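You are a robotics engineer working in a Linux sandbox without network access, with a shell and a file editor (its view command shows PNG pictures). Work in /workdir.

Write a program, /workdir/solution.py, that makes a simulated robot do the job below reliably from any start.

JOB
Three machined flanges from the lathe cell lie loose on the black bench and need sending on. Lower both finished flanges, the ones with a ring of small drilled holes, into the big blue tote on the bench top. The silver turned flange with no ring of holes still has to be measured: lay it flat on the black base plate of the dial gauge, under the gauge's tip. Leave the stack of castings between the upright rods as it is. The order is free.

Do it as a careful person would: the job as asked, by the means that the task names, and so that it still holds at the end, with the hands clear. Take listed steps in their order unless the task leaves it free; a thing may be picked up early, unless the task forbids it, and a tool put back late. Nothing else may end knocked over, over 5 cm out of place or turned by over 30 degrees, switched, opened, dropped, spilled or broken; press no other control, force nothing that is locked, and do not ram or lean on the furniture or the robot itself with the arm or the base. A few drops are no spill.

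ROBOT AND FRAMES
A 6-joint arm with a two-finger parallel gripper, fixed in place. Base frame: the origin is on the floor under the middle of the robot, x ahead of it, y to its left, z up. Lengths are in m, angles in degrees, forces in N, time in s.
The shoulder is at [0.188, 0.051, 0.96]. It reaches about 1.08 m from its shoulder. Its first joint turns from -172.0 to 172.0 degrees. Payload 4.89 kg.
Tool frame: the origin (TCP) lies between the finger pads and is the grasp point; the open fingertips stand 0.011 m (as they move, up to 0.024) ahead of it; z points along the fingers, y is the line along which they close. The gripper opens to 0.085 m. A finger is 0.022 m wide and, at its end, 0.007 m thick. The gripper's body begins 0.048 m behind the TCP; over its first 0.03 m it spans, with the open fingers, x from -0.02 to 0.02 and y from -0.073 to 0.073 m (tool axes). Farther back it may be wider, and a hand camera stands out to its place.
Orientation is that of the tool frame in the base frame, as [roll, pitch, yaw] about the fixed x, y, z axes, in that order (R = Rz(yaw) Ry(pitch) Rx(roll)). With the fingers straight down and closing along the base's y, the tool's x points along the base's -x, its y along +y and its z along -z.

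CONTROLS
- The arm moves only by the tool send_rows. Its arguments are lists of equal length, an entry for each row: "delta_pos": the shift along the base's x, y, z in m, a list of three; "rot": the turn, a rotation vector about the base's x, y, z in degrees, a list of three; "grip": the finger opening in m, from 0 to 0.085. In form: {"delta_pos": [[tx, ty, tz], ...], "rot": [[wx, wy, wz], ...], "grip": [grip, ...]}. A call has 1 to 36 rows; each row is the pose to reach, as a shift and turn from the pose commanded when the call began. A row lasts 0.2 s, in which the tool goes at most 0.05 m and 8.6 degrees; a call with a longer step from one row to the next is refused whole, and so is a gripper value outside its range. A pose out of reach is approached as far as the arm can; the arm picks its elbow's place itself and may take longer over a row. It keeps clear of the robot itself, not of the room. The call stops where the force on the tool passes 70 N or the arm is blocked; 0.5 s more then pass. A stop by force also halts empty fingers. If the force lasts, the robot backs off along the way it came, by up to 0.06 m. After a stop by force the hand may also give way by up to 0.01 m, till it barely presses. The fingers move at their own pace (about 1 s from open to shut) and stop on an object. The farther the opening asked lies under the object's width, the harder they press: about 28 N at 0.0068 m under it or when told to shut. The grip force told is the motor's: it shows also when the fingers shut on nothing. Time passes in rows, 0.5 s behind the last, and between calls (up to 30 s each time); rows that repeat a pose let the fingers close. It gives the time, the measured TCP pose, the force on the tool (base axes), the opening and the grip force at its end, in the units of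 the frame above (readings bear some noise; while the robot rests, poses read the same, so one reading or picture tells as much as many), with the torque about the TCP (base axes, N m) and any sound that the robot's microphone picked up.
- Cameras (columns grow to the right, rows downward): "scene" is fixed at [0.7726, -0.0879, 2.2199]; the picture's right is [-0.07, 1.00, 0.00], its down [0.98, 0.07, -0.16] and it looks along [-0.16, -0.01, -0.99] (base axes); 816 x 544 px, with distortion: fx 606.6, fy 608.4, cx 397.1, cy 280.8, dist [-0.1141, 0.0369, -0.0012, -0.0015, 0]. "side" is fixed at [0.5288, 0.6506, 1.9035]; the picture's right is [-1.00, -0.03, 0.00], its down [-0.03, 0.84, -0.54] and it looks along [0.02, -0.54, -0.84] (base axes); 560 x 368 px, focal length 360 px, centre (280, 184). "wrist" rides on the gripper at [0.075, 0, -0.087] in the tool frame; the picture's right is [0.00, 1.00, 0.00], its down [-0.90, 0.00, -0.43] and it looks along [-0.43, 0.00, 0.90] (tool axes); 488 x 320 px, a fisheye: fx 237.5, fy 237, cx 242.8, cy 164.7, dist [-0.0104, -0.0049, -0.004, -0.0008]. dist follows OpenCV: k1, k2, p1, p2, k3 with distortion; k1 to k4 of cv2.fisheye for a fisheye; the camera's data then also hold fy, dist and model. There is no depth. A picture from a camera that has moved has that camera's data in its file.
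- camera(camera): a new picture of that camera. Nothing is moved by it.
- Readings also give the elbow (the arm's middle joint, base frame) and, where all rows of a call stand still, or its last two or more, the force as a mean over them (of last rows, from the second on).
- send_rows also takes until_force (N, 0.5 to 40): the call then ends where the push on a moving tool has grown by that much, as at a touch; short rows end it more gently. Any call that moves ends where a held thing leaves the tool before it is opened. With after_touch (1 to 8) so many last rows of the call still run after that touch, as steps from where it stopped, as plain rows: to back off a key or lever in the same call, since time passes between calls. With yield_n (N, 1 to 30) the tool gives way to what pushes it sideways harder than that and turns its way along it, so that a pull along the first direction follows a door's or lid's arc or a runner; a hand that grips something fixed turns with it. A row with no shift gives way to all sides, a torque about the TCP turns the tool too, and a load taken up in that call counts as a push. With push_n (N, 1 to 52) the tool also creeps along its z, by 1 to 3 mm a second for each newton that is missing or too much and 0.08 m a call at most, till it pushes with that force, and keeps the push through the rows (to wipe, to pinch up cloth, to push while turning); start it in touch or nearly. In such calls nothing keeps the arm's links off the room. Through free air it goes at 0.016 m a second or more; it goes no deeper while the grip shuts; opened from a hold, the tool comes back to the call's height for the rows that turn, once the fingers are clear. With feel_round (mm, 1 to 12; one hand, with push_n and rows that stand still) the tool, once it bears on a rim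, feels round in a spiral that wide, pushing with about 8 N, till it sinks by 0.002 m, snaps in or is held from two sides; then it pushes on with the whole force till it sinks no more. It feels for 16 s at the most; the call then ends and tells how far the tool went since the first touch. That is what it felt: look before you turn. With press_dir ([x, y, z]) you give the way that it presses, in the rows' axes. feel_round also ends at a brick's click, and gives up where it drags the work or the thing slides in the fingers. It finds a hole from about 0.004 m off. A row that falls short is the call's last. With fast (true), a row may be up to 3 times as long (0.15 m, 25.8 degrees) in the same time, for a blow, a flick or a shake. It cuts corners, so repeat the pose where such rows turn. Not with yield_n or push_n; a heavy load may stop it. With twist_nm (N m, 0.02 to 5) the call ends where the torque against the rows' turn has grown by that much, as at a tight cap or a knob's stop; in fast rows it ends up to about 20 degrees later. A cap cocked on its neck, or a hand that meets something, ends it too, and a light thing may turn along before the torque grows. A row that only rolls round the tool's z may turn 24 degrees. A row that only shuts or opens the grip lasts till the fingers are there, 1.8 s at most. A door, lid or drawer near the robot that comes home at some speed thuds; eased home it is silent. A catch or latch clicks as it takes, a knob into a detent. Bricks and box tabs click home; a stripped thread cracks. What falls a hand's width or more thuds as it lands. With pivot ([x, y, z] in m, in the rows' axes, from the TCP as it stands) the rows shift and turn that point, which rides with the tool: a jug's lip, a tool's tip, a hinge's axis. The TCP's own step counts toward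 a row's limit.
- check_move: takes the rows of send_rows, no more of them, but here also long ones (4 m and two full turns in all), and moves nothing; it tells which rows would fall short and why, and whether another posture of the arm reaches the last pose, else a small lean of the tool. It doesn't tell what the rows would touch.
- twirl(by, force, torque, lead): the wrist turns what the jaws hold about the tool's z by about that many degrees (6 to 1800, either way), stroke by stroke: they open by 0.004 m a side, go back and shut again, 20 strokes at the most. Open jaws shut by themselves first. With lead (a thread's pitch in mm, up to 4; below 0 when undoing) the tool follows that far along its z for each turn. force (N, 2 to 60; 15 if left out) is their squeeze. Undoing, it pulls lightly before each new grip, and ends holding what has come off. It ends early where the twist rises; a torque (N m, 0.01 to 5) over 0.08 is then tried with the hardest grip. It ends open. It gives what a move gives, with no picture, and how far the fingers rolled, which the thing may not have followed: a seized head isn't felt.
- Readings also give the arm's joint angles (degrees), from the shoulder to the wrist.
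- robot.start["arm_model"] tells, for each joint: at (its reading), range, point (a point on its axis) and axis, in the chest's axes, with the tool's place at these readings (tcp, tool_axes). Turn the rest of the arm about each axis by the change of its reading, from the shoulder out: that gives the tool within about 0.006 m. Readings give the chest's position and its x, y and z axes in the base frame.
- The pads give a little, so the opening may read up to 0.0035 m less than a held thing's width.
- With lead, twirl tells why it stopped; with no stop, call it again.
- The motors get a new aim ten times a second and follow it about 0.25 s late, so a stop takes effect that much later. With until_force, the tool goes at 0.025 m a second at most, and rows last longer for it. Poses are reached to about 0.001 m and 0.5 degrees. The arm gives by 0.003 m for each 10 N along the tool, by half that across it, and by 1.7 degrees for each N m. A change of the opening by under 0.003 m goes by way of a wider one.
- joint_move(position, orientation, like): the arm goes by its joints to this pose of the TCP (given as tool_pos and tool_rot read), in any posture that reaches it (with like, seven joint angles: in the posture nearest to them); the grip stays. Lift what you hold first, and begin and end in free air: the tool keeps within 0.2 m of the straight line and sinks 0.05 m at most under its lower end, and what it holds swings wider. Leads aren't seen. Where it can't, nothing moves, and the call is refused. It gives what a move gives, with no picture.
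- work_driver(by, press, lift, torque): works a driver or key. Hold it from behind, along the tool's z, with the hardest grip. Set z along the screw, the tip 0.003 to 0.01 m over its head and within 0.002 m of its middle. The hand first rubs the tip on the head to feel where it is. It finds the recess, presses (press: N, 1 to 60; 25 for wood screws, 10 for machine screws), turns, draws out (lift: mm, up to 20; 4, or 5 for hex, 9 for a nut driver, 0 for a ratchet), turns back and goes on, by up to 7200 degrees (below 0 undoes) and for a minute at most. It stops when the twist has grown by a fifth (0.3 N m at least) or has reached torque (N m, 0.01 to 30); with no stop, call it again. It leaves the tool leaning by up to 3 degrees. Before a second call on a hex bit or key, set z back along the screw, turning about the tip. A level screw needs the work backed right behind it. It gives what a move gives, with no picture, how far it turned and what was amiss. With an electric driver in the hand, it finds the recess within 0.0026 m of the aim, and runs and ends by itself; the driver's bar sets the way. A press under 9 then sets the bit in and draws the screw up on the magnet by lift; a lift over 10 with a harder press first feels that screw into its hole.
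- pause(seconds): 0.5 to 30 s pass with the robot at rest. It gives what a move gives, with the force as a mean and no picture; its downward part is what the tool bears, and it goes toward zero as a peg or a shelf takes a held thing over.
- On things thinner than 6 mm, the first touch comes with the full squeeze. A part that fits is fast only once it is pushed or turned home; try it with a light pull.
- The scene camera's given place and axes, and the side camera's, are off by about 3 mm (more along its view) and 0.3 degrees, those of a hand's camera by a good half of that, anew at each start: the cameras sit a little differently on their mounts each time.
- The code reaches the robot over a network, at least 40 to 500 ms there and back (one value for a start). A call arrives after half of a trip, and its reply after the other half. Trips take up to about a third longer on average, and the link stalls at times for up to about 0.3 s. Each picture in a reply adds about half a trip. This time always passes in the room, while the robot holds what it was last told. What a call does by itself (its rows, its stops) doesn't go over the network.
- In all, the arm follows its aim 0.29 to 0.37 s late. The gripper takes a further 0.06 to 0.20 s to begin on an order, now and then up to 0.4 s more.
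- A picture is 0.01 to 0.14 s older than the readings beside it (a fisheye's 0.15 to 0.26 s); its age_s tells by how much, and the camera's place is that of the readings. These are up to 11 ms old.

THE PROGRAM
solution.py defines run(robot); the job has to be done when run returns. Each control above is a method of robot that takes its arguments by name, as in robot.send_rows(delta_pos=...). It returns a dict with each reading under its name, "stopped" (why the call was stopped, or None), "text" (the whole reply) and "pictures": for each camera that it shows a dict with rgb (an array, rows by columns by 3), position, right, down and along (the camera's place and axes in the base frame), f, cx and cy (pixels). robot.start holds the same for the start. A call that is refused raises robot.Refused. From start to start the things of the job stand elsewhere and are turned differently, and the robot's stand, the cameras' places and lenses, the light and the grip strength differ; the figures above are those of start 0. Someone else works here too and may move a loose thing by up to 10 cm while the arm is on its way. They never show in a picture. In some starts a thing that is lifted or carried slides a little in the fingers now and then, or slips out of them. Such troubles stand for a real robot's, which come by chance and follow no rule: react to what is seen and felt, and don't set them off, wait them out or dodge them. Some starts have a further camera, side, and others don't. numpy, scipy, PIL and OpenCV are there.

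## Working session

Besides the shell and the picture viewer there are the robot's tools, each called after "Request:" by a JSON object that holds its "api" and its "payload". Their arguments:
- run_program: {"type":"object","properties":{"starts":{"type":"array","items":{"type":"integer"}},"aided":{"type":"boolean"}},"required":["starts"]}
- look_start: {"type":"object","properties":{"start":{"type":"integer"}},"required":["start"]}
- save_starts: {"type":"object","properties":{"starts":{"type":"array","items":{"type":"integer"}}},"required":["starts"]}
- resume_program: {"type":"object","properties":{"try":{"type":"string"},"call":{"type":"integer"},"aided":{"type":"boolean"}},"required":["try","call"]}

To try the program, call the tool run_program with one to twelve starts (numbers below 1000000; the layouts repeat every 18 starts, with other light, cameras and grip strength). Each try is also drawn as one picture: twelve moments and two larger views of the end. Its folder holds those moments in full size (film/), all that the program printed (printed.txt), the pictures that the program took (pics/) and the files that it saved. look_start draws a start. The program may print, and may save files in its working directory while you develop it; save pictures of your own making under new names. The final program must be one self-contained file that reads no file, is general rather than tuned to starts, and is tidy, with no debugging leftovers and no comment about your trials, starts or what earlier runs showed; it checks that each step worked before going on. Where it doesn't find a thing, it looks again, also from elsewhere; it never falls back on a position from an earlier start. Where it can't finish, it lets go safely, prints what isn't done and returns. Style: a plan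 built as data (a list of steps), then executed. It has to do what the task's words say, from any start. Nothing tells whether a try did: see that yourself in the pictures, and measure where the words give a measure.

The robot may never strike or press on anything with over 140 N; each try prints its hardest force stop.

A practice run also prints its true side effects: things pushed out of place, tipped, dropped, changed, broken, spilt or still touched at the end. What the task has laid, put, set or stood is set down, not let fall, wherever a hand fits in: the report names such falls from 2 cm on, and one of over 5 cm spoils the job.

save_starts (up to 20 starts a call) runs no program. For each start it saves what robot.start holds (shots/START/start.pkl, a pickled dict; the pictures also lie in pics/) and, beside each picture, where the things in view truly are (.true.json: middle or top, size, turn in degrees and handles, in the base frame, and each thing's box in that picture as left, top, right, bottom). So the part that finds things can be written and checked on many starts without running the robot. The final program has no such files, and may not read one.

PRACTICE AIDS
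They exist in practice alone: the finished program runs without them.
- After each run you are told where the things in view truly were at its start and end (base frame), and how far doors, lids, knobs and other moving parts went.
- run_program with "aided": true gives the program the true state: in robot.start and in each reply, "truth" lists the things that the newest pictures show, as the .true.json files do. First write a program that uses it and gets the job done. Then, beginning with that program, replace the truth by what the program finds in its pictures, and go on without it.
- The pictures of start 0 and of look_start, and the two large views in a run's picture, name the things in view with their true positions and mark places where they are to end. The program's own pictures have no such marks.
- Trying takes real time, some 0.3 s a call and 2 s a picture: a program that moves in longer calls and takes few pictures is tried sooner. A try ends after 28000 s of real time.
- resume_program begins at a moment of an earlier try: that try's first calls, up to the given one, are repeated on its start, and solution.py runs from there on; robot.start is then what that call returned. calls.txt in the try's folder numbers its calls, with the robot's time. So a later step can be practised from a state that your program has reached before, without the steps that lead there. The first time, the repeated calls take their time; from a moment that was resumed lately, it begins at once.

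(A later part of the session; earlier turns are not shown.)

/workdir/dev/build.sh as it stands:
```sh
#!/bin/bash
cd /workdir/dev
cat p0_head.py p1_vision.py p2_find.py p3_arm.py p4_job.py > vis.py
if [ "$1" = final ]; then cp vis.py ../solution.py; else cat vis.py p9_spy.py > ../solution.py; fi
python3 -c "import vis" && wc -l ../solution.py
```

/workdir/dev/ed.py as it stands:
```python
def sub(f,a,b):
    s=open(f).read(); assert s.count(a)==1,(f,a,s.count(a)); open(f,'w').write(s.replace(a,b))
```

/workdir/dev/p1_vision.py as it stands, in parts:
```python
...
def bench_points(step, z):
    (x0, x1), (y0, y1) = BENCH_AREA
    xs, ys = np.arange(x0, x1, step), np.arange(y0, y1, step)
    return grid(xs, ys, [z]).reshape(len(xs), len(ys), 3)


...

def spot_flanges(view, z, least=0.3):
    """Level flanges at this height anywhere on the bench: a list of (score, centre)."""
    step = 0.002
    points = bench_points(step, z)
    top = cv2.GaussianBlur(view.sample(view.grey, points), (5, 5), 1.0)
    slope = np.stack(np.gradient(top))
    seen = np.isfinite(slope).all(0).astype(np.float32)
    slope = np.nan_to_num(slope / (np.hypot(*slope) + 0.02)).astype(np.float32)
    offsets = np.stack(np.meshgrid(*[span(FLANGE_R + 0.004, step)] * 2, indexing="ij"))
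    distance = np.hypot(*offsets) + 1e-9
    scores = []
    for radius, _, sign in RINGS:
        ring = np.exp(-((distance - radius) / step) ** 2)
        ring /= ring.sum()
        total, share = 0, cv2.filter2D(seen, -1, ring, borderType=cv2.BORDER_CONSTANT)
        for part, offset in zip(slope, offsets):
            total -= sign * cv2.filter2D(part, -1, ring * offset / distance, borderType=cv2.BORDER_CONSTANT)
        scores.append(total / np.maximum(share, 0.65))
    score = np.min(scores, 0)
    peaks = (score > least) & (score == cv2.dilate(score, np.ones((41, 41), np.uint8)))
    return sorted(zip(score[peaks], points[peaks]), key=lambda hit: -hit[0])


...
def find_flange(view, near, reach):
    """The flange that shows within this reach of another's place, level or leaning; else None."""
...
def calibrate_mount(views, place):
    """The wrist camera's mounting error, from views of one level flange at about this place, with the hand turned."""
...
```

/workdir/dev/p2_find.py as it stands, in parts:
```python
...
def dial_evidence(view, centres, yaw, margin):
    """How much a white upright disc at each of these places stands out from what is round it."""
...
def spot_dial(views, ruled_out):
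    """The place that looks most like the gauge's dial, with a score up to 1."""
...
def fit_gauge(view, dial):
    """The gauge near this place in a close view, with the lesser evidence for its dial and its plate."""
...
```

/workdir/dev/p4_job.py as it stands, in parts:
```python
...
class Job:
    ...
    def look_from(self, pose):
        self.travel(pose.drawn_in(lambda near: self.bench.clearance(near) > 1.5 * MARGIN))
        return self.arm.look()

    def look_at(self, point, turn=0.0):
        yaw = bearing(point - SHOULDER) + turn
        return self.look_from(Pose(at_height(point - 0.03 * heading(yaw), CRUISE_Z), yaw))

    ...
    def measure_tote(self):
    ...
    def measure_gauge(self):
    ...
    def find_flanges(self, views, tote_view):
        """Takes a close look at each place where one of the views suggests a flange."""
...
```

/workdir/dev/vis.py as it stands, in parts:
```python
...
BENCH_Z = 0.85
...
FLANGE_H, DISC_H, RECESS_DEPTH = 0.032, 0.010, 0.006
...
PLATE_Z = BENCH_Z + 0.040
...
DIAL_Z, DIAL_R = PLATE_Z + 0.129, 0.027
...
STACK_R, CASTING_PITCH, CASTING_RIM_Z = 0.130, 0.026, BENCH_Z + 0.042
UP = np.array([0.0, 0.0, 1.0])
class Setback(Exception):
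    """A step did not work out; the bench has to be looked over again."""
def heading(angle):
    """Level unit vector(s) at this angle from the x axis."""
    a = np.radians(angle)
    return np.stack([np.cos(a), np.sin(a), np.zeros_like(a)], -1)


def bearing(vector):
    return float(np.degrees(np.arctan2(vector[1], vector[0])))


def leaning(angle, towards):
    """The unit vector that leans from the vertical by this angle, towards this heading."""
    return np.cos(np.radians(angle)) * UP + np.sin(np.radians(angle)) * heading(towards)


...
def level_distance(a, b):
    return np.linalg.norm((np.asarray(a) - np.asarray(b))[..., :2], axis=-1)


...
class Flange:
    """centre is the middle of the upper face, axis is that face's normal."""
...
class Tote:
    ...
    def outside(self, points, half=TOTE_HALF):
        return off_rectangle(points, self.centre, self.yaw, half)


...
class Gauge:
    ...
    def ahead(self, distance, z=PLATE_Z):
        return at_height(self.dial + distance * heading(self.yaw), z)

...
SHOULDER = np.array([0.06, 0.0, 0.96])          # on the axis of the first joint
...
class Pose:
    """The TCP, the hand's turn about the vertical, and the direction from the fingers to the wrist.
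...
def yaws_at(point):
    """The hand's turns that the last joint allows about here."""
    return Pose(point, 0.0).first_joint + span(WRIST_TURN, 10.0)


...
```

```bash
cd /workdir/dev; cat p2_find.py p3_arm.py
```

```text
# ------------------------------------------------------------------ finding the tote

def spot_tote(views):
    """The rectangle at rim height that is blue in all views, with a score up to 1."""
    step = 0.005
    points = bench_points(step, TOTE_RIM_Z)
    blue = np.array([view.sample(view.blue, points) - np.nanmedian(view.blue) for view in views])
    blue = np.clip((blue - 0.12) / 0.15, 0, 1)
    seen = np.isfinite(blue).sum(0)
    share = np.nansum(blue, 0) / np.maximum(seen, 1)
    votes = np.where(seen > 0, 2 * share ** 1.5 - 1, 0).astype(np.float32)
    offsets = grid(span(0.28, step), span(0.28, step), [0.0])
    best = (-np.inf, None)
    for yaw in np.arange(-90.0, 90.0, 3.0):
        distance = Tote(np.zeros(3), yaw).outside(offsets).reshape(2 * [int(np.sqrt(len(offsets)))])
        inside, border = distance < 0, (distance > 0) & (distance < 0.03)
        kernel = 0.7 * inside / inside.sum() - 0.3 * border / border.sum()
        score = cv2.filter2D(votes, -1, kernel, borderType=cv2.BORDER_CONSTANT)
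        if score.max() > best[0]:
            best = (score.max(), Tote(points.reshape(-1, 3)[score.argmax()], yaw))
    return best


def tote_outline(view, tote):
    """The edges that bound the tote in this view: for each side its rim, or its foot if the wall shows."""
    eye = tote.local(view.origin)
    for k, sign in ((0, 1), (0, -1), (1, 1), (1, -1)):
        wall_shows = sign * eye[k] > TOTE_HALF[k] + 0.05 * (view.origin[2] - TOTE_RIM_Z)
        half, z = (TOTE_FOOT_HALF, BENCH_Z) if wall_shows else (TOTE_HALF, TOTE_RIM_Z)
        yield k, sign, half[k], z


def fit_tote(views, guess):
    """Fits the tote's outline to the edges of the blue. Gives it with the agreeing share of each pair of sides."""
    def posed(p):
        return Tote(guess.centre + [p[0], p[1], 0.0], guess.yaw + 100 * p[2])

    def misfit(p):
        tote = posed(p)
        return np.concatenate([sign * tote.local(hits)[:, k] - half for k, sign, half, hits in sides])

    count = 30
    p = np.zeros(3)
    for reach in (0.03, 0.015, 0.008):
        tote, sides = posed(p), []
        for view in views:
            for k, sign, half, z in tote_outline(view, tote):
                outward = np.tile(sign * tote.axes[k], (count, 1))
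                along = np.linspace(-0.85, 0.85, count)[:, None] * TOTE_HALF[1 - k] * tote.axes[1 - k]
                points = at_height(tote.centre, z) + half * outward + along
                hits, found, _ = view.edges(view.blue, points, outward, reach, 0.12)
                sides.append((k, sign, half, hits[found]))
        if sum(len(side[3]) for side in sides) < 20:
            return guess, 0.0
        fit = least_squares(misfit, p, loss="cauchy", f_scale=reach / 4, x_scale=0.01)
        p = fit.x
    direction = np.concatenate([np.full(len(hits), k) for k, _, _, hits in sides])
    agrees = np.abs(fit.fun) < 0.004
    return posed(p), min(agrees[direction == k].sum() for k in (0, 1)) / (2 * count)


# ------------------------------------------------------------------ finding the gauge and the stack

def dial_evidence(view, centres, yaw, margin):
    """How much a white upright disc at each of these places stands out from what is round it."""
    angles = np.radians(np.arange(0, 360, 22.5))[:, None]
    outward = np.cos(angles) * heading(yaw + 90.0) + np.sin(angles) * UP
    inside = view.sample(view.grey, centres[..., None, :] + (DIAL_R - margin) * outward)
    outside = view.sample(view.grey, centres[..., None, :] + (DIAL_R + margin) * outward)
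    white = np.clip((inside - np.nanpercentile(view.grey, 99.9)) / 0.8 + 1.2, 0, 1)
    return support(white * np.clip((inside - outside) / 0.6, 0, 1), 0.75)


def spot_dial(views, ruled_out):
    """The place that looks most like the gauge's dial, with a score up to 1."""
    points = bench_points(0.006, DIAL_Z)
    evidence = np.sort([dial_evidence(view, points, 180.0, 0.012) for view in views], 0)
    score = 0.75 * evidence[-1] + 0.25 * evidence[-2]
    for place in ruled_out:
        score[level_distance(points, place) < 0.05] = 0
    return score.max(), points.reshape(-1, 3)[score.argmax()]


def plate_evidence(view, gauge):
    """How clearly the front and the sides of the gauge's base plate show as lines."""
    ahead, across = heading(gauge.yaw), heading(gauge.yaw + 90.0)
    t = np.linspace(-0.9, 0.9, 24)[:, None]
    lines = [(gauge.ahead(PLATE_FRONT) + t * PLATE_HALF_WIDTH * across, ahead)]
    lines += [(gauge.ahead(PLATE_FRONT / 2) + t * PLATE_FRONT / 2 * ahead + s * PLATE_HALF_WIDTH * across, across)
              for s in (-1, 1)]
    scores = []
    for points, normal in lines:
        profile = view.sample(view.grey, points + span(0.003, 0.0015)[:, None, None] * normal)
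        scores.append(support(np.clip(np.ptp(profile, axis=0) / 0.25, 0, 1)))
    return np.average(scores, weights=[2, 1, 1])


def fit_gauge(view, dial):
    """The gauge near this place in a close view, with the lesser evidence for its dial and its plate."""
    for reach, step, margin in ((0.06, 0.003, 0.008), (0.006, 0.001, 0.004)):
        centres = dial + grid(span(reach, step), span(reach, step), [0.0])
        evidence = dial_evidence(view, centres, 180.0, margin)
        dial = centres[evidence > 0.95 * evidence.max()].mean(0) if evidence.max() > 0 else dial
    yaws = 180 + span(40, 0.5)
    scores = np.array([plate_evidence(view, Gauge(dial, yaw)) for yaw in yaws])
    return Gauge(dial, yaws[scores >= 0.95 * scores.max()].mean()), min(evidence.max(), scores.max())


def spot_stack(views):
    """The foot of the stack of castings, known by the even pitch of their rims, with a score."""
    centres = bench_points(0.008, 0.0).reshape(-1, 3)
    heights = CASTING_RIM_Z + np.arange(8, 44) * CASTING_PITCH / 4
    wave = np.exp(2j * np.pi * (heights - CASTING_RIM_Z) / CASTING_PITCH)
    total = np.zeros(len(centres))
    for view in views:
        towards = np.degrees(np.arctan2(*(view.origin - centres)[:, 1::-1].T))
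        for angle in (-60, -40, -20, 0, 20, 40, 60):
            side = centres + FLANGE_R * heading(towards + angle)
            profile = view.sample(view.grey, side[:, None] + heights[:, None] * UP)
            stripes = np.clip((profile[:, 1:-1] - (profile[:, :-2] + profile[:, 2:]) / 2) / 0.1, -1, 1)
            total += support(stripes * wave.real[1:-1], 1.0) / 7
    return total.max(), at_height(centres[total.argmax()], BENCH_Z)


# ------------------------------------------------------------------ the arm

SHOULDER = np.array([0.06, 0.0, 0.96])          # on the axis of the first joint
ARM_OFFSET, ARM_REACH, WRIST_LINK, HAND_LENGTH = 0.133, 0.810, 0.100, 0.242
WRIST_TURN = 160.0
OPEN, SHUT = 0.085, 0.0
CRUISE_Z = TOTE_RIM_Z + 0.06
MARGIN = 0.02

# Balls that enclose the fingers, the hand and its camera: x, y, z in the tool frame, and radius.
HAND_BALLS = np.array(
    [(0.0, s * y, z, r) for s in (-1, 1)
     for y, z, r in ((0.046, 0.0, 0.012), (0.052, -0.035, 0.022), (0.050, -0.065, 0.027))]
    + [(0.0, 0.0, -0.10, 0.05), (0.0, 0.0, -0.16, 0.05), (0.0, 0.0, -0.24, 0.07), (0.08, 0.0, -0.095, 0.035)])


@dataclass
class Pose:
    """The TCP, the hand's turn about the vertical, and the direction from the fingers to the wrist.

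    At yaw 0 the fingers close along y and the camera is on the robot's side of the hand.
    """
    position: np.ndarray
    yaw: float
    up: np.ndarray = field(default_factory=UP.copy)

    @cached_property
    def rotation(self):
        return swing(UP, self.up) * Rotation.from_euler("xyz", [180, 0, 180 + self.yaw], degrees=True)

    @property
    def first_joint(self):
        wrist = self.position + HAND_LENGTH * self.up - SHOULDER
        return bearing(wrist) - np.degrees(np.arcsin(min(1.0, ARM_OFFSET / np.hypot(*wrist[:2]))))

    @property
    def in_reach(self):
        sideways = heading(self.first_joint + 90.0)
        forwards = np.cross(sideways, self.up)
        forearm_end = (self.position + HAND_LENGTH * self.up - ARM_OFFSET * sideways
                       - WRIST_LINK * forwards / np.linalg.norm(forwards))
        return np.linalg.norm(forearm_end - SHOULDER) < ARM_REACH

    @property
    def lowest(self):
        """The height of the lowest corner of the open fingertips."""
        return self.position[2] + self.rotation.apply(grid((-0.011, 0.011), (-0.05, 0.05), (0.011,)))[:, 2].min()

    def shifted(self, shift):
        return Pose(self.position + shift, self.yaw, self.up)

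    def backed(self, distance):
        return self.shifted(distance * self.up)

    def drawn_in(self, good=lambda pose: True):
        """The nearest pose towards the robot that is in reach and good."""
        inwards = heading(bearing(SHOULDER - self.position))
        options = (self.shifted(distance * inwards) for distance in np.arange(0.0, 0.35, 0.005))
        return next((pose for pose in options if pose.in_reach and good(pose)), self)

    def blend(self, other, share):
        up = self.up + share * (other.up - self.up)
        return Pose(self.position + share * (other.position - self.position),
                    self.yaw + share * (other.yaw - self.yaw), up / np.linalg.norm(up))

    def steps_to(self, other, step, turn=8.0):
        angle = abs(other.yaw - self.yaw) + np.degrees(np.linalg.norm(other.up - self.up))
        return max(np.linalg.norm(other.position - self.position) / step, angle / turn, 1e-6)

    def line_to(self, other, step):
        count = int(np.ceil(self.steps_to(other, step)))
        return [self.blend(other, (k + 1) / count) for k in range(count)]


def pose_holding(hold, flange, yaw):
    """The pose in which a flange that sits in the tool frame as hold lies as flange."""
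    up = swing(Pose(np.zeros(3), yaw).rotation.apply(hold.axis), flange.axis).apply(UP)
    return Pose(flange.centre - Pose(np.zeros(3), yaw, up).rotation.apply(hold.centre), yaw, up)


def yaws_at(point):
    """The hand's turns that the last joint allows about here."""
    return Pose(point, 0.0).first_joint + span(WRIST_TURN, 10.0)


class Arm:
    """The robot's controls in terms of absolute poses."""

    def __init__(self, robot):
        self.robot = robot
        self.readings = dict(robot.start)
        self.fixed_cameras = [name for name in robot.start["pictures"] if name != "wrist"]
        self.grip = OPEN
        self.mount = None

    def _call(self, control, **arguments):
        try:
            reply = control(**arguments)
        except self.robot.Refused as refusal:
            raise Setback(f"a call was refused: {refusal}") from refusal
        self.readings.update(reply)
        return reply

    @property
    def pose(self):
        rotation = Rotation.from_euler("xyz", self.readings["tool_rot"], degrees=True)
        up = rotation.apply(-UP)
        yaw = bearing((swing(up, UP) * rotation).apply([-1.0, 0.0, 0.0]))
        wound = self.readings["joint angles"][0] - self.readings["joint angles"][-1]
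        return Pose(np.array(self.readings["tool_pos"]), wound + (yaw - wound + 180) % 360 - 180, up)

    @property
    def gap(self):
        return self.readings["finger_gap"]

    @property
    def holding(self):
        return self.grip == SHUT and self.gap > 0.005

    def look(self, camera="wrist"):
        picture = self._call(self.robot.camera, camera=camera)["pictures"][camera]
        if camera != "wrist":
            return View(picture)
        pose = self.pose
        return View(picture, (pose.position, pose.rotation, self.gap), self.mount)

    def set_fingers(self, grip):
        self.grip = grip
        still = [[0.0, 0.0, 0.0]] * 2
        self._call(self.robot.send_rows, delta_pos=still, rot=still, grip=[grip] * 2)

    def move(self, *path, step=0.04, **options):
        """Goes through the poses, starting and ending gently. Tells if it was stopped on the way."""
        path = [self.pose, *path]
        marks = np.cumsum([0.0] + [a.steps_to(b, step) for a, b in zip(path, path[1:])])
        calls = int(np.ceil(marks[-1] / 30))
        pace = np.r_[0.3, 0.65, np.ones(int(marks[-1] / calls)), 0.65, 0.3, 0.1, 0.0]
        for call in range(calls):
            places = np.interp((call + np.cumsum(pace) / pace.sum()) * marks[-1] / calls, marks, range(len(path)))
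            legs = np.minimum(places.astype(int), len(path) - 2)
            rows = [path[leg].blend(path[leg + 1], place - leg) for leg, place in zip(legs, places)]
            start, held = self.pose, self.holding
            reply = self._call(
                self.robot.send_rows, grip=[self.grip] * len(rows),
                delta_pos=[(row.position - start.position).tolist() for row in rows],
                rot=[(row.rotation * start.rotation.inv()).as_rotvec(degrees=True).tolist() for row in rows],
                **options)
            if held and not self.holding:
                raise Setback("the flange slipped out of the fingers")
            if reply["stopped"] and options:
                return True
            if reply["stopped"] or np.linalg.norm(self.pose.position - rows[-1].position) > 0.015:
                raise Setback(f"a move fell short: {reply['stopped'] or 'out of reach'}")
        return False

    def feel_towards(self, pose, step=0.005):
        """Moves slowly and stops at a light touch. Tells if there was one."""
        return self.move(pose, step=step, until_force=4.0)


# ------------------------------------------------------------------ keeping clear

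@dataclass
class Bench:
    """What is known to stand on the bench."""
    tote: Tote = None
    gauge: Gauge = None
    stack: np.ndarray = None
    flanges: list = field(default_factory=list)

    def obstacles(self, points, tall_only, ignoring):
        """Each upright obstacle as the level distances of the points from it, and its height."""
        if self.stack is not None:
            yield level_distance(points, self.stack) - STACK_R, np.inf
        if self.gauge:
            yield self.gauge.off_column(points), np.inf
        if tall_only:
            return
        if self.gauge:
            yield self.gauge.off_plate(points), PLATE_Z
        if self.tote:
            yield np.maximum(self.tote.outside(points), -self.tote.outside(points, TOTE_INNER_HALF)), TOTE_RIM_Z
        for flange in self.flanges:
            if flange is not ignoring:
                yield level_distance(points, flange.centre) - FLANGE_R, flange.top

    def clearance(self, pose, hold=None, tall_only=False, ignoring=None):
        """The least distance of the hand, and the flange that it holds, from the obstacles."""
        points, radii = HAND_BALLS[:, :3], HAND_BALLS[:, 3]
        if hold:
            outline = [ring_points(hold, FLANGE_R, DISC_H, 48)[0], ring_points(hold, HUB_R, FLANGE_H, 12)[0]]
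            points = np.concatenate([points, *outline])
            radii = np.pad(radii, (0, len(points) - len(radii)))
        points = pose.rotation.apply(points) + pose.position
        least = np.inf
        for beside, top in self.obstacles(points, tall_only, ignoring):
            above = points[:, 2] - top
            apart = np.where((beside > 0) & (above > 0), np.hypot(beside, above), np.maximum(beside, above))
            least = min(least, (apart - radii).min())
        return least

    def route(self, start, goal, hold=None):
        """The lowest clear way, as three legs: up, across (bowed away from tall things) and down."""
        ends = [(end.position, self.clearance(end, hold) - 0.004) for end in (start, goal)]

        def clear(pose):
            wanted = min(MARGIN, *(room + 0.1 * level_distance(pose.position, end) for end, room in ends))
            return self.clearance(pose, hold) >= wanted

        def roomy(pose):
            return self.clearance(pose, hold, tall_only=True) > 1.5 * MARGIN

        lowest = max(start.position[2], goal.position[2])
        for z in sorted({max(lowest, z) for z in (lowest, BENCH_Z + 0.13, CRUISE_Z, CRUISE_Z + 0.1)}):
            first, last = (end.shifted((z - end.position[2]) * UP).drawn_in() for end in (start, goal))
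            across = [pose.drawn_in(roomy) for pose in [first] + first.line_to(last, 0.04)] + [last]
            corners = [start, first, *across, goal]
            if all(clear(pose) for a, b in zip(corners, corners[1:]) for pose in a.line_to(b, 0.015)):
                return [first], across, [goal]
        raise Setback("there is no clear way")
```

```bash
cd /workdir/dev; sed -n 1,330p p4_job.py
```

```text
# ------------------------------------------------------------------ the job

GRIP_OFFSET, GRIP_DEPTH = 0.0497, 0.015     # of the TCP from the flange's middle, and under its face
HOVER = GRIP_DEPTH + 0.023                  # over the grip, with the fingertips above the flange
LIFT = FLANGE_H + 0.023                     # a flange so high passes over one that lies
WALL_GAP = 0.011
ENTRY_TILT = 9.0                            # lets a flange's far edge pass under the gauge's tip
ROUNDS = 30

# Where the wrist camera overlooks the bench; the second sweep is made if something is missing.
SWEEPS = ([Pose(np.array([0.50, y, 1.25]), 0.0, leaning(15, 180)) for y in (0.25, -0.10, -0.45)],
          [Pose(np.array([x, y, 1.20]), yaw, leaning(5, 180))
           for x, y, yaw in ((0.45, -0.60, -20), (0.55, -0.30, 0), (0.65, -0.05, 0), (0.55, 0.20, 0),
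                             (0.45, 0.45, 20))])


class Job:
    """The steps of the job, with what they have to remember."""

    def __init__(self, robot):
        self.arm = Arm(robot)
        self.bench = Bench()
        self.gauge_measured = False
        self.hold = None            # the held flange, in the tool frame
        self.source = None          # where the held flange can be put back, with the hand's yaw
        self.target = None          # where it is to lie, with the hand's yaw
        self.missed = []            # where a flange could not be gripped
        self.laid = []              # where flanges were set down

    def travel(self, goal):
        for leg in self.bench.route(self.arm.pose, goal, self.hold):
            if any(self.arm.pose.steps_to(pose, 0.003, 1.0) > 1 for pose in leg):
                self.arm.move(*leg)

    def look_from(self, pose):
        self.travel(pose.drawn_in(lambda near: self.bench.clearance(near) > 1.5 * MARGIN))
        return self.arm.look()

    def look_at(self, point, turn=0.0):
        yaw = bearing(point - SHOULDER) + turn
        return self.look_from(Pose(at_height(point - 0.03 * heading(yaw), CRUISE_Z), yaw))

    # ---- looking the bench over

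    def survey(self):
        """Finds the tote, the gauge, the stack and the three flanges."""
        self.bench.flanges = []
        views = []
        for sweep in SWEEPS:
            views += [self.look_from(pose) for pose in sweep]
            overview = views + [self.arm.look(camera) for camera in self.arm.fixed_cameras]
            if self.spot_fixtures(views, overview):
                self.calibrate(overview)
                close = [self.measure_tote(), self.measure_gauge()]
                self.find_flanges(overview + close, close[0])
                if len(self.bench.flanges) == 3:
                    return
        if not self.gauge_measured:
            raise Setback("the tote, the gauge or the stack is not to be seen")

    def spot_fixtures(self, wrist_views, views):
        bench = self.bench
        if bench.stack is None:
            score, stack = spot_stack(wrist_views)
            bench.stack = stack if score > 0.25 else None
        if not self.gauge_measured:
            score, dial = spot_dial(views)
            bench.gauge = Gauge(dial, 180.0) if score > 0.5 else None
        score, tote = spot_tote(views)
        if score > 0.3:
            bench.tote = tote
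        return score > 0.3 and bench.gauge is not None and bench.stack is not None

    def calibrate(self, views):
        """Finds how the wrist camera sits on its mount, by looking at one flange from two sides."""
        if self.arm.mount is None:
            hits = sorted((hit for view in views for hit in spot_flanges(view, BENCH_Z + FLANGE_H)),
                          key=lambda hit: -hit[0])
            places = [centre for score, centre in hits if score > 0.6 and self.bench.tote.outside(centre) > 0]
            if places:
                place = min(places, key=lambda centre: level_distance(centre, SHOULDER))
                sides = [self.look_at(place, turn) for turn in (-80.0, 80.0)]
                self.arm.mount = calibrate_mount(sides, place)

    def measure_tote(self):
        tote = self.bench.tote
        yaw = tote.yaw % 180 - 90
        view = self.look_from(Pose(at_height(tote.centre - 0.03 * heading(yaw), TOTE_RIM_Z + 0.22), yaw))
        tote, quality = fit_tote([view], tote)
        if quality < 0.25:
            raise Setback("the tote's rim is not where it seemed to be")
        self.bench.tote = tote
        return view

    def measure_gauge(self):
        gauge = self.bench.gauge
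        view = self.look_from(Pose(gauge.ahead(0.19, DIAL_Z + 0.10), gauge.yaw - 180, leaning(12, gauge.yaw)))
        if not self.gauge_measured:
            gauge, quality = fit_gauge(view, gauge.dial)
            if quality < 0.5:
                raise Setback("the gauge is not where it seemed to be")
            self.bench.gauge, self.gauge_measured = gauge, True
        return view

    def find_flanges(self, views, tote_view):
        """Takes a close look at each place where one of the views suggests a flange."""
        bench, looked = self.bench, []
        hits = [hit for view in views for z in (BENCH_Z, PLATE_Z) for hit in spot_flanges(view, z + FLANGE_H)]
        for _, centre in sorted(hits, key=lambda hit: -hit[0]):
            if len(bench.flanges) == 3 or len(looked) == 8:
                break
            known = looked + [flange.centre for flange in bench.flanges]
            if level_distance(centre, bench.stack) < STACK_R or any(level_distance(centre, c) < 0.05 for c in known):
                continue
            looked.append(centre)
            view = tote_view if bench.tote.outside(centre) < 0 else self.look_at(centre)
            flange = find_flange(view, Flange(centre), 0.04)
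            if flange and all(np.linalg.norm(flange.centre - other.centre) > 0.02 for other in bench.flanges):
                bench.flanges.append(flange)

    # ---- what is done and what is not

    def in_place(self, flange):
        if flange.drilled:
            return self.bench.tote.outside(flange.centre) < 0 and flange.top < TOTE_RIM_Z
        return flange.tilt < 3 and np.linalg.norm(flange.foot - self.bench.gauge.seat) < 0.012

    def misses(self, flange):
        return sum(level_distance(flange.centre, place) < 0.01 for place in self.missed)

    def waiting(self):
        """The flanges still to be moved. One that fell into the tote is to be laid properly."""
        def settled(flange):
            laid = any(np.linalg.norm(flange.centre - place) < 0.02 for place in self.laid)
            return self.in_place(flange) and (laid or self.misses(flange))

        def turn(flange):
            covered = any(level_distance(flange.centre, other.centre) < 1.9 * FLANGE_R and other.top > flange.top
                          for other in self.bench.flanges)
            return self.misses(flange), covered, not flange.drilled, self.bench.tote.outside(flange.centre)

        return sorted((f for f in self.bench.flanges if not settled(f) and self.misses(f) < 3), key=turn)

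    def not_done(self):
        placed = [flange.drilled for flange in self.bench.flanges if self.in_place(flange)]
        missing = ["a drilled flange is not in the tote"] * (2 - placed.count(True))
        return missing + ["the plain flange is not under the gauge"] * (False not in placed)

    # ---- taking a flange

    def gauge_yaw(self, hold):
        """The hand's yaw at which the held flange is ahead of it, towards the gauge."""
        return self.bench.gauge.yaw - 180 - 90 * np.sign(hold.centre[1])

    def choose_grasp(self, flange):
        """The hold and the yaw with the most room, at the flange and at where it goes."""
        options = []
        for side in (-1, 1):
            hold = Flange(np.array([0.0, side * GRIP_OFFSET, -GRIP_DEPTH]), -UP, flange.drilled)
            later, room_later = self.arm.pose.yaw, np.inf
            if not flange.drilled:
                later = self.gauge_yaw(hold)
                room_later = min(self.bench.clearance(pose_holding(hold, lying_on(self.bench.gauge.ahead(d)), later),
                                                      ignoring=flange) for d in (0.1, 0.15, 0.2)) + MARGIN
            for yaw in yaws_at(flange.centre):
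                grasp = pose_holding(hold, flange, yaw)
                if grasp.in_reach and grasp.backed(HOVER).in_reach and grasp.lowest > BENCH_Z + 0.002:
                    room = min(self.bench.clearance(grasp.backed(d).drawn_in(), ignoring=flange)
                               for d in (0.0, 0.05, 0.11))
                    if room > 0.002:
                        options.append((min(room, room_later, 0.03) - 3e-5 * abs(yaw - later), hold, yaw))
        if not options:
            raise Setback("the flange cannot be gripped where it lies")
        return max(options, key=lambda option: option[0])[1:]

    def grip(self, flange):
        """Looks again on the way down, and shuts the fingers only round a flange that is still there."""
        self.missed.append(flange.centre)
        for _ in range(5):
            hold, yaw = self.choose_grasp(flange)
            self.travel(pose_holding(hold, flange, yaw).backed(0.11).drawn_in())
            seen = find_flange(self.arm.look(), flange, 0.12)
            if not seen or seen.drilled != flange.drilled:
                raise Setback("the flange is no longer where it lay")
            stayed = np.linalg.norm(seen.centre - flange.centre) < 0.008
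            flange.centre, flange.axis = seen.centre, seen.axis
            if stayed and self.reach_into(flange, hold, yaw):
                break
        else:
            raise Setback("the fingers do not get into the flange")
        self.arm.set_fingers(SHUT)
        if not 0.072 < self.arm.gap < 0.082:
            self.arm.set_fingers(OPEN)
            raise Setback("the fingers did not shut on the flange")
        self.missed.pop()
        self.bench.flanges = [other for other in self.bench.flanges if other is not flange]
        self.hold = hold

    def reach_into(self, flange, hold, yaw):
        """Puts one finger into the bore and the other beside the edge; backs out if that fails."""
        def still_there():
            seen, quality = fit_flange(self.arm.look(), flange)
            if quality < 0.45 or np.linalg.norm(seen.centre - flange.centre) > 0.006:
                return False
            flange.centre = seen.centre
            return True

        self.arm.move(pose_holding(hold, flange, yaw).backed(HOVER))
        if not still_there():
            return False
        grasp = pose_holding(hold, flange, yaw)
        self.arm.move(grasp.backed(HOVER - 0.004))
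        if not self.arm.feel_towards(grasp) and still_there():
            return True
        self.arm.move(grasp.backed(HOVER), step=0.015)
        return False

    def lift(self):
        """Lifts the flange, clear of the gauge's tip and of the tote's lip."""
        arm, gauge, tote = self.arm, self.bench.gauge, self.bench.tote
        if gauge.off_column(self.held.centre) < FLANGE_R + 0.01:
            arm.move(arm.pose.shifted(0.003 * UP))
            arm.feel_towards(arm.pose.shifted(0.05 * heading(gauge.yaw)))
        arm.move(arm.pose.shifted(LIFT * UP).drawn_in(), step=0.02)
        self.measure_hold()
        centre = self.held.centre
        lack = FLANGE_R + 1.5 * MARGIN - tote.outside(centre)
        if tote.outside(centre) > 0 and lack > 0:
            ways = heading(np.arange(0.0, 360.0, 15.0))
            arm.move(arm.pose.shifted(lack * ways[tote.outside(centre + 0.01 * ways).argmax()]).drawn_in())
        self.source = (lying_on(self.held.foot - LIFT * UP), arm.pose.yaw)

    # ---- carrying a flange

    @property
    def held(self):
        pose = self.arm.pose
        return self.hold.moved(pose.rotation, pose.position)

    def measure_hold(self):
        """Sees how the flange sits in the fingers, since it may slide there. Gives the view."""
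        view, pose = self.arm.look(), self.arm.pose
        flange = find_held_flange(view, self.held)
        if not flange or not self.arm.holding:
            raise Setback("the flange is not properly in the fingers")
        self.hold = flange.moved(pose.rotation.inv(), -pose.rotation.inv().apply(pose.position))
        return view

    def ease_to(self, flange, yaw, step=0.005, within=0.002):
        """Brings the held flange to this place slowly, making up for any slide on the way."""
        for _ in range(5):
            start = self.arm.pose
            touched = self.arm.feel_towards(pose_holding(self.hold, flange, yaw), step)
            if touched:
                self.arm.move(self.arm.pose.line_to(start, 0.005)[0])
            self.measure_hold()
            held = self.held
            if np.linalg.norm(held.centre - flange.centre) < within and angle_between(held.axis, flange.axis) < 1.5:
                return
        raise Setback("something is in the flange's way")

    def choose_tote_spot(self):
        """A free corner of the tote, else the top of the flange in it, and a yaw with room for the hand."""
        tote = self.bench.tote
        room = TOTE_INNER_HALF - FLANGE_R - WALL_GAP
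        spots = [lying_on(at_height(tote.centre + (signs * room) @ tote.axes, TOTE_FLOOR_Z))
                 for signs in grid([-1, 1], [-1, 1])]
        other = next((flange for flange in self.bench.flanges if tote.outside(flange.centre) < 0), None)
        if other:
            spots = [spot for spot in spots if level_distance(spot.centre, other.centre) > 2 * FLANGE_R + 0.003]
            middle = tote.centre + np.clip(tote.local(other.centre), -room, room) @ tote.axes
            spots = spots or [lying_on(at_height(middle, other.centre[2] - RECESS_DEPTH))]
        options = []
        for spot in spots:
            for yaw in yaws_at(spot.centre):
                poses = [pose_holding(self.hold, flange, yaw) for flange in (spot, *self.tote_approach(spot))]
                if all(pose.in_reach for pose in poses):
                    space = min(self.bench.clearance(pose.backed(0.02), ignoring=other) for pose in poses)
                    beside = self.bench.clearance(poses[0]) + MARGIN
                    options.append((min(space, beside, 0.03) - 3e-5 * abs(yaw - self.arm.pose.yaw), spot, yaw))
        score, spot, yaw = max(options, key=lambda option: option[0], default=(-1, None, None))
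        if score < -0.005:
            raise Setback("there is no room for the hand in the tote")
        return spot, yaw

    def tote_approach(self, spot):
        """Where a flange passes on its way to the spot: over the rim and low, both well off the walls."""
        middle = (spot.centre + self.bench.tote.centre) / 2
        return Flange(at_height(middle, CRUISE_Z + GRIP_DEPTH)), Flange(at_height(middle, spot.centre[2] + LIFT))

    def carry_to_tote(self):
        tote = self.bench.tote
        spot, yaw = self.target = self.choose_tote_spot()
        over, low = self.tote_approach(spot)
        if tote.outside(self.held.centre) < 0:
            self.travel(pose_holding(self.hold, low, yaw))
            self.measure_hold()
            return
        self.travel(pose_holding(self.hold, over, yaw))
        views = [self.measure_hold().without(self.held)] + [self.arm.look(name) for name in self.arm.fixed_cameras]
        seen, quality = fit_tote(views, tote)
        if quality < 0.2 or level_distance(seen.centre, tote.centre) > 0.015:
            raise Setback("the tote is no longer where it stood")
        self.ease_to(low, yaw, step=0.01, within=0.006)

    def bring_over_spot(self):
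        spot, yaw = self.target
        self.ease_to(spot.raised(LIFT - 0.01), yaw)

    def carry_to_gauge(self):
        gauge = self.bench.gauge
        seat, yaw = self.target = lying_on(gauge.seat), self.gauge_yaw(self.hold)
        self.travel(pose_holding(self.hold, lying_on(gauge.seat + 0.13 * heading(gauge.yaw) + 0.025 * UP), yaw))
        self.measure_hold()

    def slide_under_tip(self):
        """The tip hangs lower than the flange is high, so the flange goes in nose down and is then levelled."""
        seat, yaw = self.target
        facing = self.bench.gauge.yaw
        tilt = swing(UP, leaning(ENTRY_TILT, facing + 180))
        toe = seat.foot - HUB_R * heading(facing)
        nose_down = seat.moved(tilt, toe - tilt.apply(toe))
        waiting = nose_down.moved(Rotation.identity(), 0.04 * heading(facing))
        self.ease_to(waiting.raised(0.015), yaw, within=0.006)
        self.ease_to(waiting.raised(0.004), yaw, within=0.0015)
        self.ease_to(nose_down.raised(0.004), yaw)
        self.ease_to(seat.raised(0.004), yaw)
```

```bash
cd /workdir/dev; sed -n '331,$p' p4_job.py; cat p9_spy.py
```

```text
    # ---- putting a flange down

    def set_down(self):
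        """Lowers the flange until it is felt and seen to stand."""
        spot, yaw = self.target
        for _ in range(4):
            touched = self.arm.feel_towards(pose_holding(self.hold, spot.raised(-0.006), yaw), step=0.002)
            self.measure_hold()
            if touched and self.held.tilt < 7 and abs(self.held.foot[2] - spot.foot[2]) < 0.005:
                return
            self.ease_to(spot.raised(0.004), yaw)
        raise Setback("the flange does not come to rest")

    def release(self):
        """Opens, draws the fingers out and sees that the flange has stayed."""
        left = self.held
        self.withdraw()
        flange = find_flange(self.arm.look(), left, 0.02)
        if not flange or not self.in_place(flange):
            raise Setback("the flange did not stay where it was put")
        self.bench.flanges.append(flange)
        self.laid.append(flange.centre)

    def withdraw(self):
        self.hold = self.source = None
        if self.arm.holding:
            self.arm.set_fingers(OPEN)
        self.arm.move(self.arm.pose.backed(0.06).drawn_in(), step=0.015)
        if self.arm.grip != OPEN:
            self.arm.set_fingers(OPEN)

    def let_go_safely(self):
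        """Puts a held flange back where it came from, or else down where it is, and frees the hand."""
        arm = self.arm
        if arm.holding and self.source:
            spot, yaw = self.source
            with suppress(Setback):
                self.travel(pose_holding(self.hold, spot.raised(LIFT), yaw))
        if arm.holding:
            with suppress(Setback):
                arm.feel_towards(arm.pose.shifted((BENCH_Z - arm.pose.position[2]) * UP))
        with suppress(Setback):
            self.withdraw()


# ------------------------------------------------------------------ the plan

@dataclass
class Step:
    text: str
    action: Callable
    arguments: tuple = ()


def build_plan(job):
    plan = []
    for flange in job.waiting():
        kind = "a drilled flange" if flange.drilled else "the plain flange"
        plan += [Step(f"grip {kind}", job.grip, (flange,)),
                 Step(f"lift {kind}", job.lift)]
        if flange.drilled:
            plan += [Step(f"carry {kind} into the tote", job.carry_to_tote),
                     Step(f"bring {kind} over its spot", job.bring_over_spot)]
        else:
            plan += [Step(f"carry {kind} to the gauge", job.carry_to_gauge),
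                     Step(f"slide {kind} under the tip", job.slide_under_tip)]
        plan += [Step(f"set {kind} down", job.set_down),
                 Step(f"let go of {kind}", job.release)]
    return plan


def run(robot):
    """Looks, plans and acts, until a look finds nothing more that can be done."""
    job = Job(robot)
    for _ in range(ROUNDS):
        step = Step("look the bench over", job.survey)
        try:
            step.action()
            plan = build_plan(job)
            if not plan:
                break
            for step in plan:
                step.action(*step.arguments)
        except Setback as setback:
            print(f"Could not {step.text}: {setback}.")
            job.let_go_safely()
    missing = job.not_done()
    print(f"Not done: {'; '.join(missing)}." if missing else "Done.")


# ==== development only
import pickle as _pk, sys as _sys, time as _time, traceback as _tb
_log = open('log.txt', 'w', buffering=1)
def _f(x):
    if isinstance(x, Flange): return f"F({np.round(x.centre*1e3,1).tolist()} t{x.tilt:.1f}{' D' if x.drilled else ''})"
    if isinstance(x, Tote): return f"T({np.round(x.centre[:2]*1e3,1).tolist()} {x.yaw:.1f})"
    if isinstance(x, Gauge): return f"G({np.round(x.seat[:2]*1e3,1).tolist()} {x.yaw:.1f})"
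    if isinstance(x, (tuple, list)): return '(' + ', '.join(_f(y) for y in x) + ')'
    if isinstance(x, np.ndarray): return str(np.round(x, 4).tolist())
    if isinstance(x, (float, np.floating)): return f'{x:.3f}'
    return str(x)
def _where():
    return '>'.join([f.name for f in _tb.extract_stack() if f.name in vars(Job)])
class _Spy:
    def __init__(s, r): s.r = r; s.start = r.start; s.Refused = r.Refused; s.n = 0; s.k = 0; s.last = dict(r.start)
    def send_rows(s, **kw):
        l = s.r.send_rows(**kw); s.k += 1
        aim = np.array(s.last['tool_pos']) + kw['delta_pos'][-1]; s.last.update(l)
        print(f"#{s.k} {l['time']:.1f} {_where()} n{len(kw['grip'])}{'g' if 'until_force' in kw else ''} {l['tool_pos']} {l['tool_rot']} e{np.round((l['tool_pos']-aim)*1e3,1).tolist()} F{l['ft_force']} gap {l['finger_gap']} {l['grasp_force']} {(l['stopped'] or '')[:70]}{' REACH' if 'out of reach' in l['text'] else ''}", *[x for x in l['text'].split('\n') if 'sound' in x or 'heard' in x], file=_log)
        return l
    def camera(s, camera):
        l = s.r.camera(camera=camera); s.n += 1; s.k += 1; s.last.update(l)
        _pk.dump(dict(l['pictures'][camera], truth=l.get('truth'), tool_pos=s.last['tool_pos'], tool_rot=s.last['tool_rot'], gap=s.last['finger_gap'], cam=camera), open(f'p{s.n:03d}.pkl', 'wb'))
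        print(f"#{s.k} pic {s.n} {camera} {_where()}", [(t['name'][:3], t.get('centre'), t.get('tilt')) for t in l.get('truth') or [] if t['name'][:3] in ('dri', 'tur', 'fin')] or '', file=_log)
        return l
def _wrap(owner, name, show=_f):
    fn = owner[name] if isinstance(owner, dict) else getattr(owner, name)
    def w(*a, **k):
        t = _time.process_time(); r = fn(*a, **k)
        print(f'    {name} -> {show(r)} [{_time.process_time()-t:.1f}s]', file=_log); return r
    owner.__setitem__(name, w) if isinstance(owner, dict) else setattr(owner, name, w)
for _n in ('spot_stack', 'spot_dial', 'spot_tote', 'fit_tote', 'fit_gauge', 'calibrate_mount', 'fit_flange', 'hole_evidence'): _wrap(globals(), _n)
for _n in ('choose_grasp', 'choose_tote_spot', 'waiting'): _wrap(Job, _n)
_mh = Job.measure_hold
def _mh2(self):
    v = _mh(self); print('    hold', np.round(self.hold.centre*1e3, 1).tolist(), np.round(np.degrees(self.hold.axis[:2]), 1).tolist(), file=_log); return v
Job.measure_hold = _mh2
_init = Setback.__init__
def _sb(self, *a): print('SETBACK', *a, file=_log); _init(self, *a)
Setback.__init__ = _sb
_run = run
def run(robot): _run(_Spy(robot))
```

```bash
cd /workdir/dev; cat ed.py; cat t11.py | head -80; ls ../runs | tail -30
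```

```text
def sub(f,a,b):
    s=open(f).read(); assert s.count(a)==1,(f,a,s.count(a)); open(f,'w').write(s.replace(a,b))
# planner test with a kinematic mock and perfect perception
import vis, json, glob, pickle, sys, time, numpy as np
from vis import *
def layout(s):
    T={}
    for f in glob.glob(f'../shots/{s}/**/*.true.json',recursive=True):
        d=json.load(open(f)); d=d if isinstance(d,list) else d.get('things',d)
        for t in d:
            c=t.get('centre',t.get('top'))
            if c is not None and t['name'][:3]!='cas': T[(t['name'][:3],round(c[0],2),round(c[1],2))]=t
    return list(T.values())
class FakeArm:
    fixed_cameras=[]
    def __init__(s): s.pose=Pose(np.array([0.4,-0.1,1.3]),0.); s.grip=OPEN; s.log=[]; s.minq=0
    @property
    def gap(s): return 0.085 if s.grip else 0.078
    @property
    def holding(s): return s.grip==SHUT
    def set_fingers(s,g): s.grip=g
    def move(s,*path,step=0.04,**k):
        for p in path:
            for q in s.pose.line_to(p,0.01):
                if not q.in_reach: s.log.append(('reach',q.position.round(3).tolist())); break
                if abs(q.first_joint-q.yaw)>172: s.log.append(('q6',)); break
            s.pose=p
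        return False
    def feel_towards(s,p,step=0): s.move(p); return p.position[2]<-1 or s.touch
    touch=False
    def look(s,c=None): return s
    def without(s,f): return s
class J(Job):
    def __init__(s):
        Arm0=vis.Arm; vis.Arm=lambda r:FakeArm(); Job.__init__(s,None); vis.Arm=Arm0
    def measure_hold(s): return s.arm
    def set_down(s): s.arm.move(pose_holding(s.hold,*s.target))
vis.find_flange=lambda v,n,r:Flange(n.centre.copy(),n.axis,n.drilled)
vis.fit_flange=lambda v,f:(f,1.0)
vis.fit_tote=lambda v,t:(t,1.0)
rng=np.random.default_rng(int(sys.argv[1]) if len(sys.argv)>1 else 0)
def trial(s,perturb):
    L=layout(s); j=J(); b=j.bench
    g=np.array([t for t in L if t['name'][:3]=='gau'][0]['top']); b.gauge=Gauge(at_height(g+[0.06,0,0],DIAL_Z),180.); b.stack=at_height(g+[0.035,-0.315,0],BENCH_Z); j.gauge_measured=True
    t=[t for t in L if t['name'][:3]=='fin'][0]; b.tote=Tote(at_height(t['centre'],TOTE_RIM_Z),t['yaw'])
    b.flanges=[Flange(at_height(t['centre'],0.882),drilled=t['name'][0]=='d') for t in L if t['name'][:3] in('dri','tur')]
    note=''
    if perturb:
        for _ in range(100):
            f=b.flanges[rng.integers(3)]; c=f.centre+rng.uniform(0.05,0.1)*heading(rng.uniform(0,360))
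            if all(level_distance(c,o.centre)>0.182 for o in b.flanges if o is not f) and b.tote.outside(c)>0.082 and level_distance(c,b.stack)>0.222 and b.gauge.off_plate(c)>0.092 and c[0]>g[0]-0.385 and c[1]>g[1]-0.52:
                f.centre=c; note=f'{"D" if f.drilled else "P"}{c[:2].round(3)} r{level_distance(c,SHOULDER):.3f}'; break
    t0=time.time(); res='ok'
    try:
        step=Step('survey',None)
        for p in SWEEPS[0]: j.look_from(p)
        for turn in (-80,80): j.look_at(b.flanges[0].centre,turn)
        j.measure_tote(); j.measure_gauge()
        for f in b.flanges: j.look_at(f.centre)
        for step in build_plan(j): step.action(*step.arguments)
        for p in SWEEPS[0]+SWEEPS[1]: j.look_from(p)
    except Setback as e: res=f'{step.text}: {e}'
    if res!='ok' or j.arm.log or not perturb: print(s,note,res,j.arm.log[:3],f'{time.time()-t0:.1f}s',flush=True)
if __name__=='__main__':
    for s in range(18): trial(s,len(sys.argv)>1)
004_start0
005_start0
006_start1
006_start10
006_start11
006_start12
006_start14
006_start16
006_start2
006_start3
006_start4
006_start5
006_start6
006_start9
007_start0
007_start2
007_start3
007_start6
008_start101
008_start102
008_start103
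008_start104
008_start105
008_start106
008_start107
008_start109
008_start112
008_start113
008_start115
008_start116
```

```bash
cd /workdir/dev; cat > e4.py <<'EOF'
from ed import sub
sub('p2_find.py','''def spot_dial(views, ruled_out):
    """The place that looks most like the gauge's dial, with a score up to 1."""
    points = bench_points(0.006, DIAL_Z)
    evidence = np.sort([dial_evidence(view, points, 180.0, 0.012) for view in views], 0)
    score = 0.75 * evidence[-1] + 0.25 * evidence[-2]
    for place in ruled_out:
        score[level_distance(points, place) < 0.05] = 0
    return score.max(), points.reshape(-1, 3)[score.argmax()]
''','''def spot_dial(views, doubted):
    """The place that looks most like the gauge's dial, with a score up to 1. Doubted places rank lower."""
    points = bench_points(0.006, DIAL_Z).reshape(-1, 3)
    evidence = np.sort([dial_evidence(view, points, 180.0, 0.012) for view in views], 0)
    score = 0.75 * evidence[-1] + 0.25 * evidence[-2]
    best = np.argmax(score * 0.7 ** sum(level_distance(points, place) < 0.05 for place in doubted))
    return score[best], points[best]
''')
f='p4_job.py'
sub(f,'''        self.missed = []            # where a flange could not be gripped
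''','''        self.doubted = []           # where a close look did not bear out a dial
        self.missed = []            # where a flange could not be gripped
''')
sub(f,'''    def look_at(self, point, turn=0.0):
        yaw = bearing(point - SHOULDER) + turn
        return''','''    def look_at(self, point, facing):
        """A close view of this point, with the camera facing about this way."""
        yaw = max(yaws_at(point), key=lambda option: heading(option) @ heading(facing))
        return''')
sub(f,'''                close = [self.measure_tote(), self.measure_gauge()]
                self.find_flanges(overview + close, close[0])
''','''                self.find_flanges(overview + [self.measure_tote(), self.measure_gauge()])
''')
sub(f,'''            score, dial = spot_dial(views)
''','''            score, dial = spot_dial(views, self.doubted)
''')
sub(f,'''        if score > 0.3:
            bench.tote = tote
        return score > 0.3 and bench.gauge is not None and bench.stack is not None
''','''        bench.tote = tote if score > 0.22 else bench.tote
        return all(thing is not None for thing in (bench.tote, bench.gauge, bench.stack))
''')
sub(f,'''        if self.arm.mount is None:
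            hits = sorted((hit for view in views for hit in spot_flanges(view, BENCH_Z + FLANGE_H)),
                          key=lambda hit: -hit[0])
            places = [centre for score, centre in hits if score > 0.6 and self.bench.tote.outside(centre) > 0]
            if places:
                place = min(places, key=lambda centre: level_distance(centre, SHOULDER))
                sides = [self.look_at(place, turn) for turn in (-80.0, 80.0)]
                self.arm.mount = calibrate_mount(sides, place)
''','''        places = [centre for centre in self.likely_places(views, [BENCH_Z], 0.55)
                  if self.bench.tote.outside(centre) > 0]
        for place in sorted(places[:3], key=lambda centre: level_distance(centre, SHOULDER)):
            sides = [self.look_at(place, bearing(place - SHOULDER) + turn) for turn in (-80.0, 80.0)]
            self.arm.mount = calibrate_mount(sides, place)
            if self.arm.mount is not None:
                return
''')
sub(f,'''                self.calibrate(overview)
''','''                if self.arm.mount is None:
                    self.calibrate(overview)
''')
sub(f,'''    def calibrate(self, views):
''','''    def likely_places(self, views, floors, least):
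        """Where the views suggest a flange that lies on one of these floors, the likeliest first."""
        hits = [hit for view in views for z in floors for hit in spot_flanges(view, z + FLANGE_H, least)]
        places = []
        for _, centre in sorted(hits, key=lambda hit: -hit[0]):
            fresh = all(level_distance(centre, place) > 0.05 for place in places)
            if fresh and level_distance(centre, self.bench.stack) > STACK_R:
                places.append(centre)
        return places

    def calibrate(self, views):
''')
sub(f,'''        view = self.look_from(Pose(gauge.ahead(0.19, DIAL_Z + 0.10), gauge.yaw - 180, leaning(12, gauge.yaw)))
        if not self.gauge_measured:
            gauge, quality = fit_gauge(view, gauge.dial)
            if quality < 0.5:
                raise Setback("the gauge is not where it seemed to be")
            self.bench.gauge, self.gauge_measured = gauge, True
''','''        side = gauge.yaw + (0, 15, -15)[len(self.doubted) % 3]
        view = self.look_from(Pose(gauge.dial + 0.19 * heading(side) + 0.10 * UP, side - 180, leaning(12, side)))
        if not self.gauge_measured:
            seen, quality = fit_gauge(view, gauge.dial)
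            if quality < 0.5:
                self.doubted.append(gauge.dial)
                raise Setback("the gauge is not where it seemed to be")
            self.bench.gauge, self.gauge_measured = seen, True
''')
s=open(f).read()
a=s.index('    def find_flanges(self'); b=s.index('    # ---- what is done')
s=s[:a]+'''    def find_flanges(self, views):
        """Takes a close look at each place where one of the views suggests a flange."""
        flanges, tote = self.bench.flanges, self.bench.tote
        for place in self.likely_places(views, [BENCH_Z, PLATE_Z], 0.3)[:8]:
            if len(flanges) < 3 and all(level_distance(place, other.centre) > 0.05 for other in flanges):
                behind = tote.centre if tote.outside(place) < 0 else SHOULDER
                flange = find_flange(self.look_at(place, bearing(place - behind)), Flange(place), 0.04)
                if flange and all(np.linalg.norm(flange.centre - other.centre) > 0.02 for other in flanges):
                    flanges.append(flange)

'''+s[b:]
open(f,'w').write(s)
sub('p1_vision.py','def spot_flanges(view, z, least=0.3):','def spot_flanges(view, z, least):')
sub('t11.py','j.look_at(b.flanges[0].centre,turn)','j.look_at(b.flanges[0].centre,bearing(b.flanges[0].centre-SHOULDER)+turn)')
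sub('t11.py','for f in b.flanges: j.look_at(f.centre)','for f in b.flanges: j.look_at(f.centre,bearing(f.centre-SHOULDER))')
EOF
python3 e4.py && ./build.sh && timeout 500 python3 t11.py
```

```text
1243 ../solution.py
0  ok [] 1.1s
1  ok [] 1.3s
2  ok [] 1.2s
3  ok [] 0.9s
4  ok [] 1.3s
5  ok [] 1.7s
6  ok [] 1.3s
7  ok [] 1.5s
8  ok [] 1.0s
9  ok [] 1.0s
10  ok [] 0.9s
11  ok [] 0.9s
12  ok [] 1.0s
13  ok [] 0.9s
14  ok [] 1.0s
15  ok [] 1.3s
16  ok [] 1.2s
17  ok [] 1.1s
```

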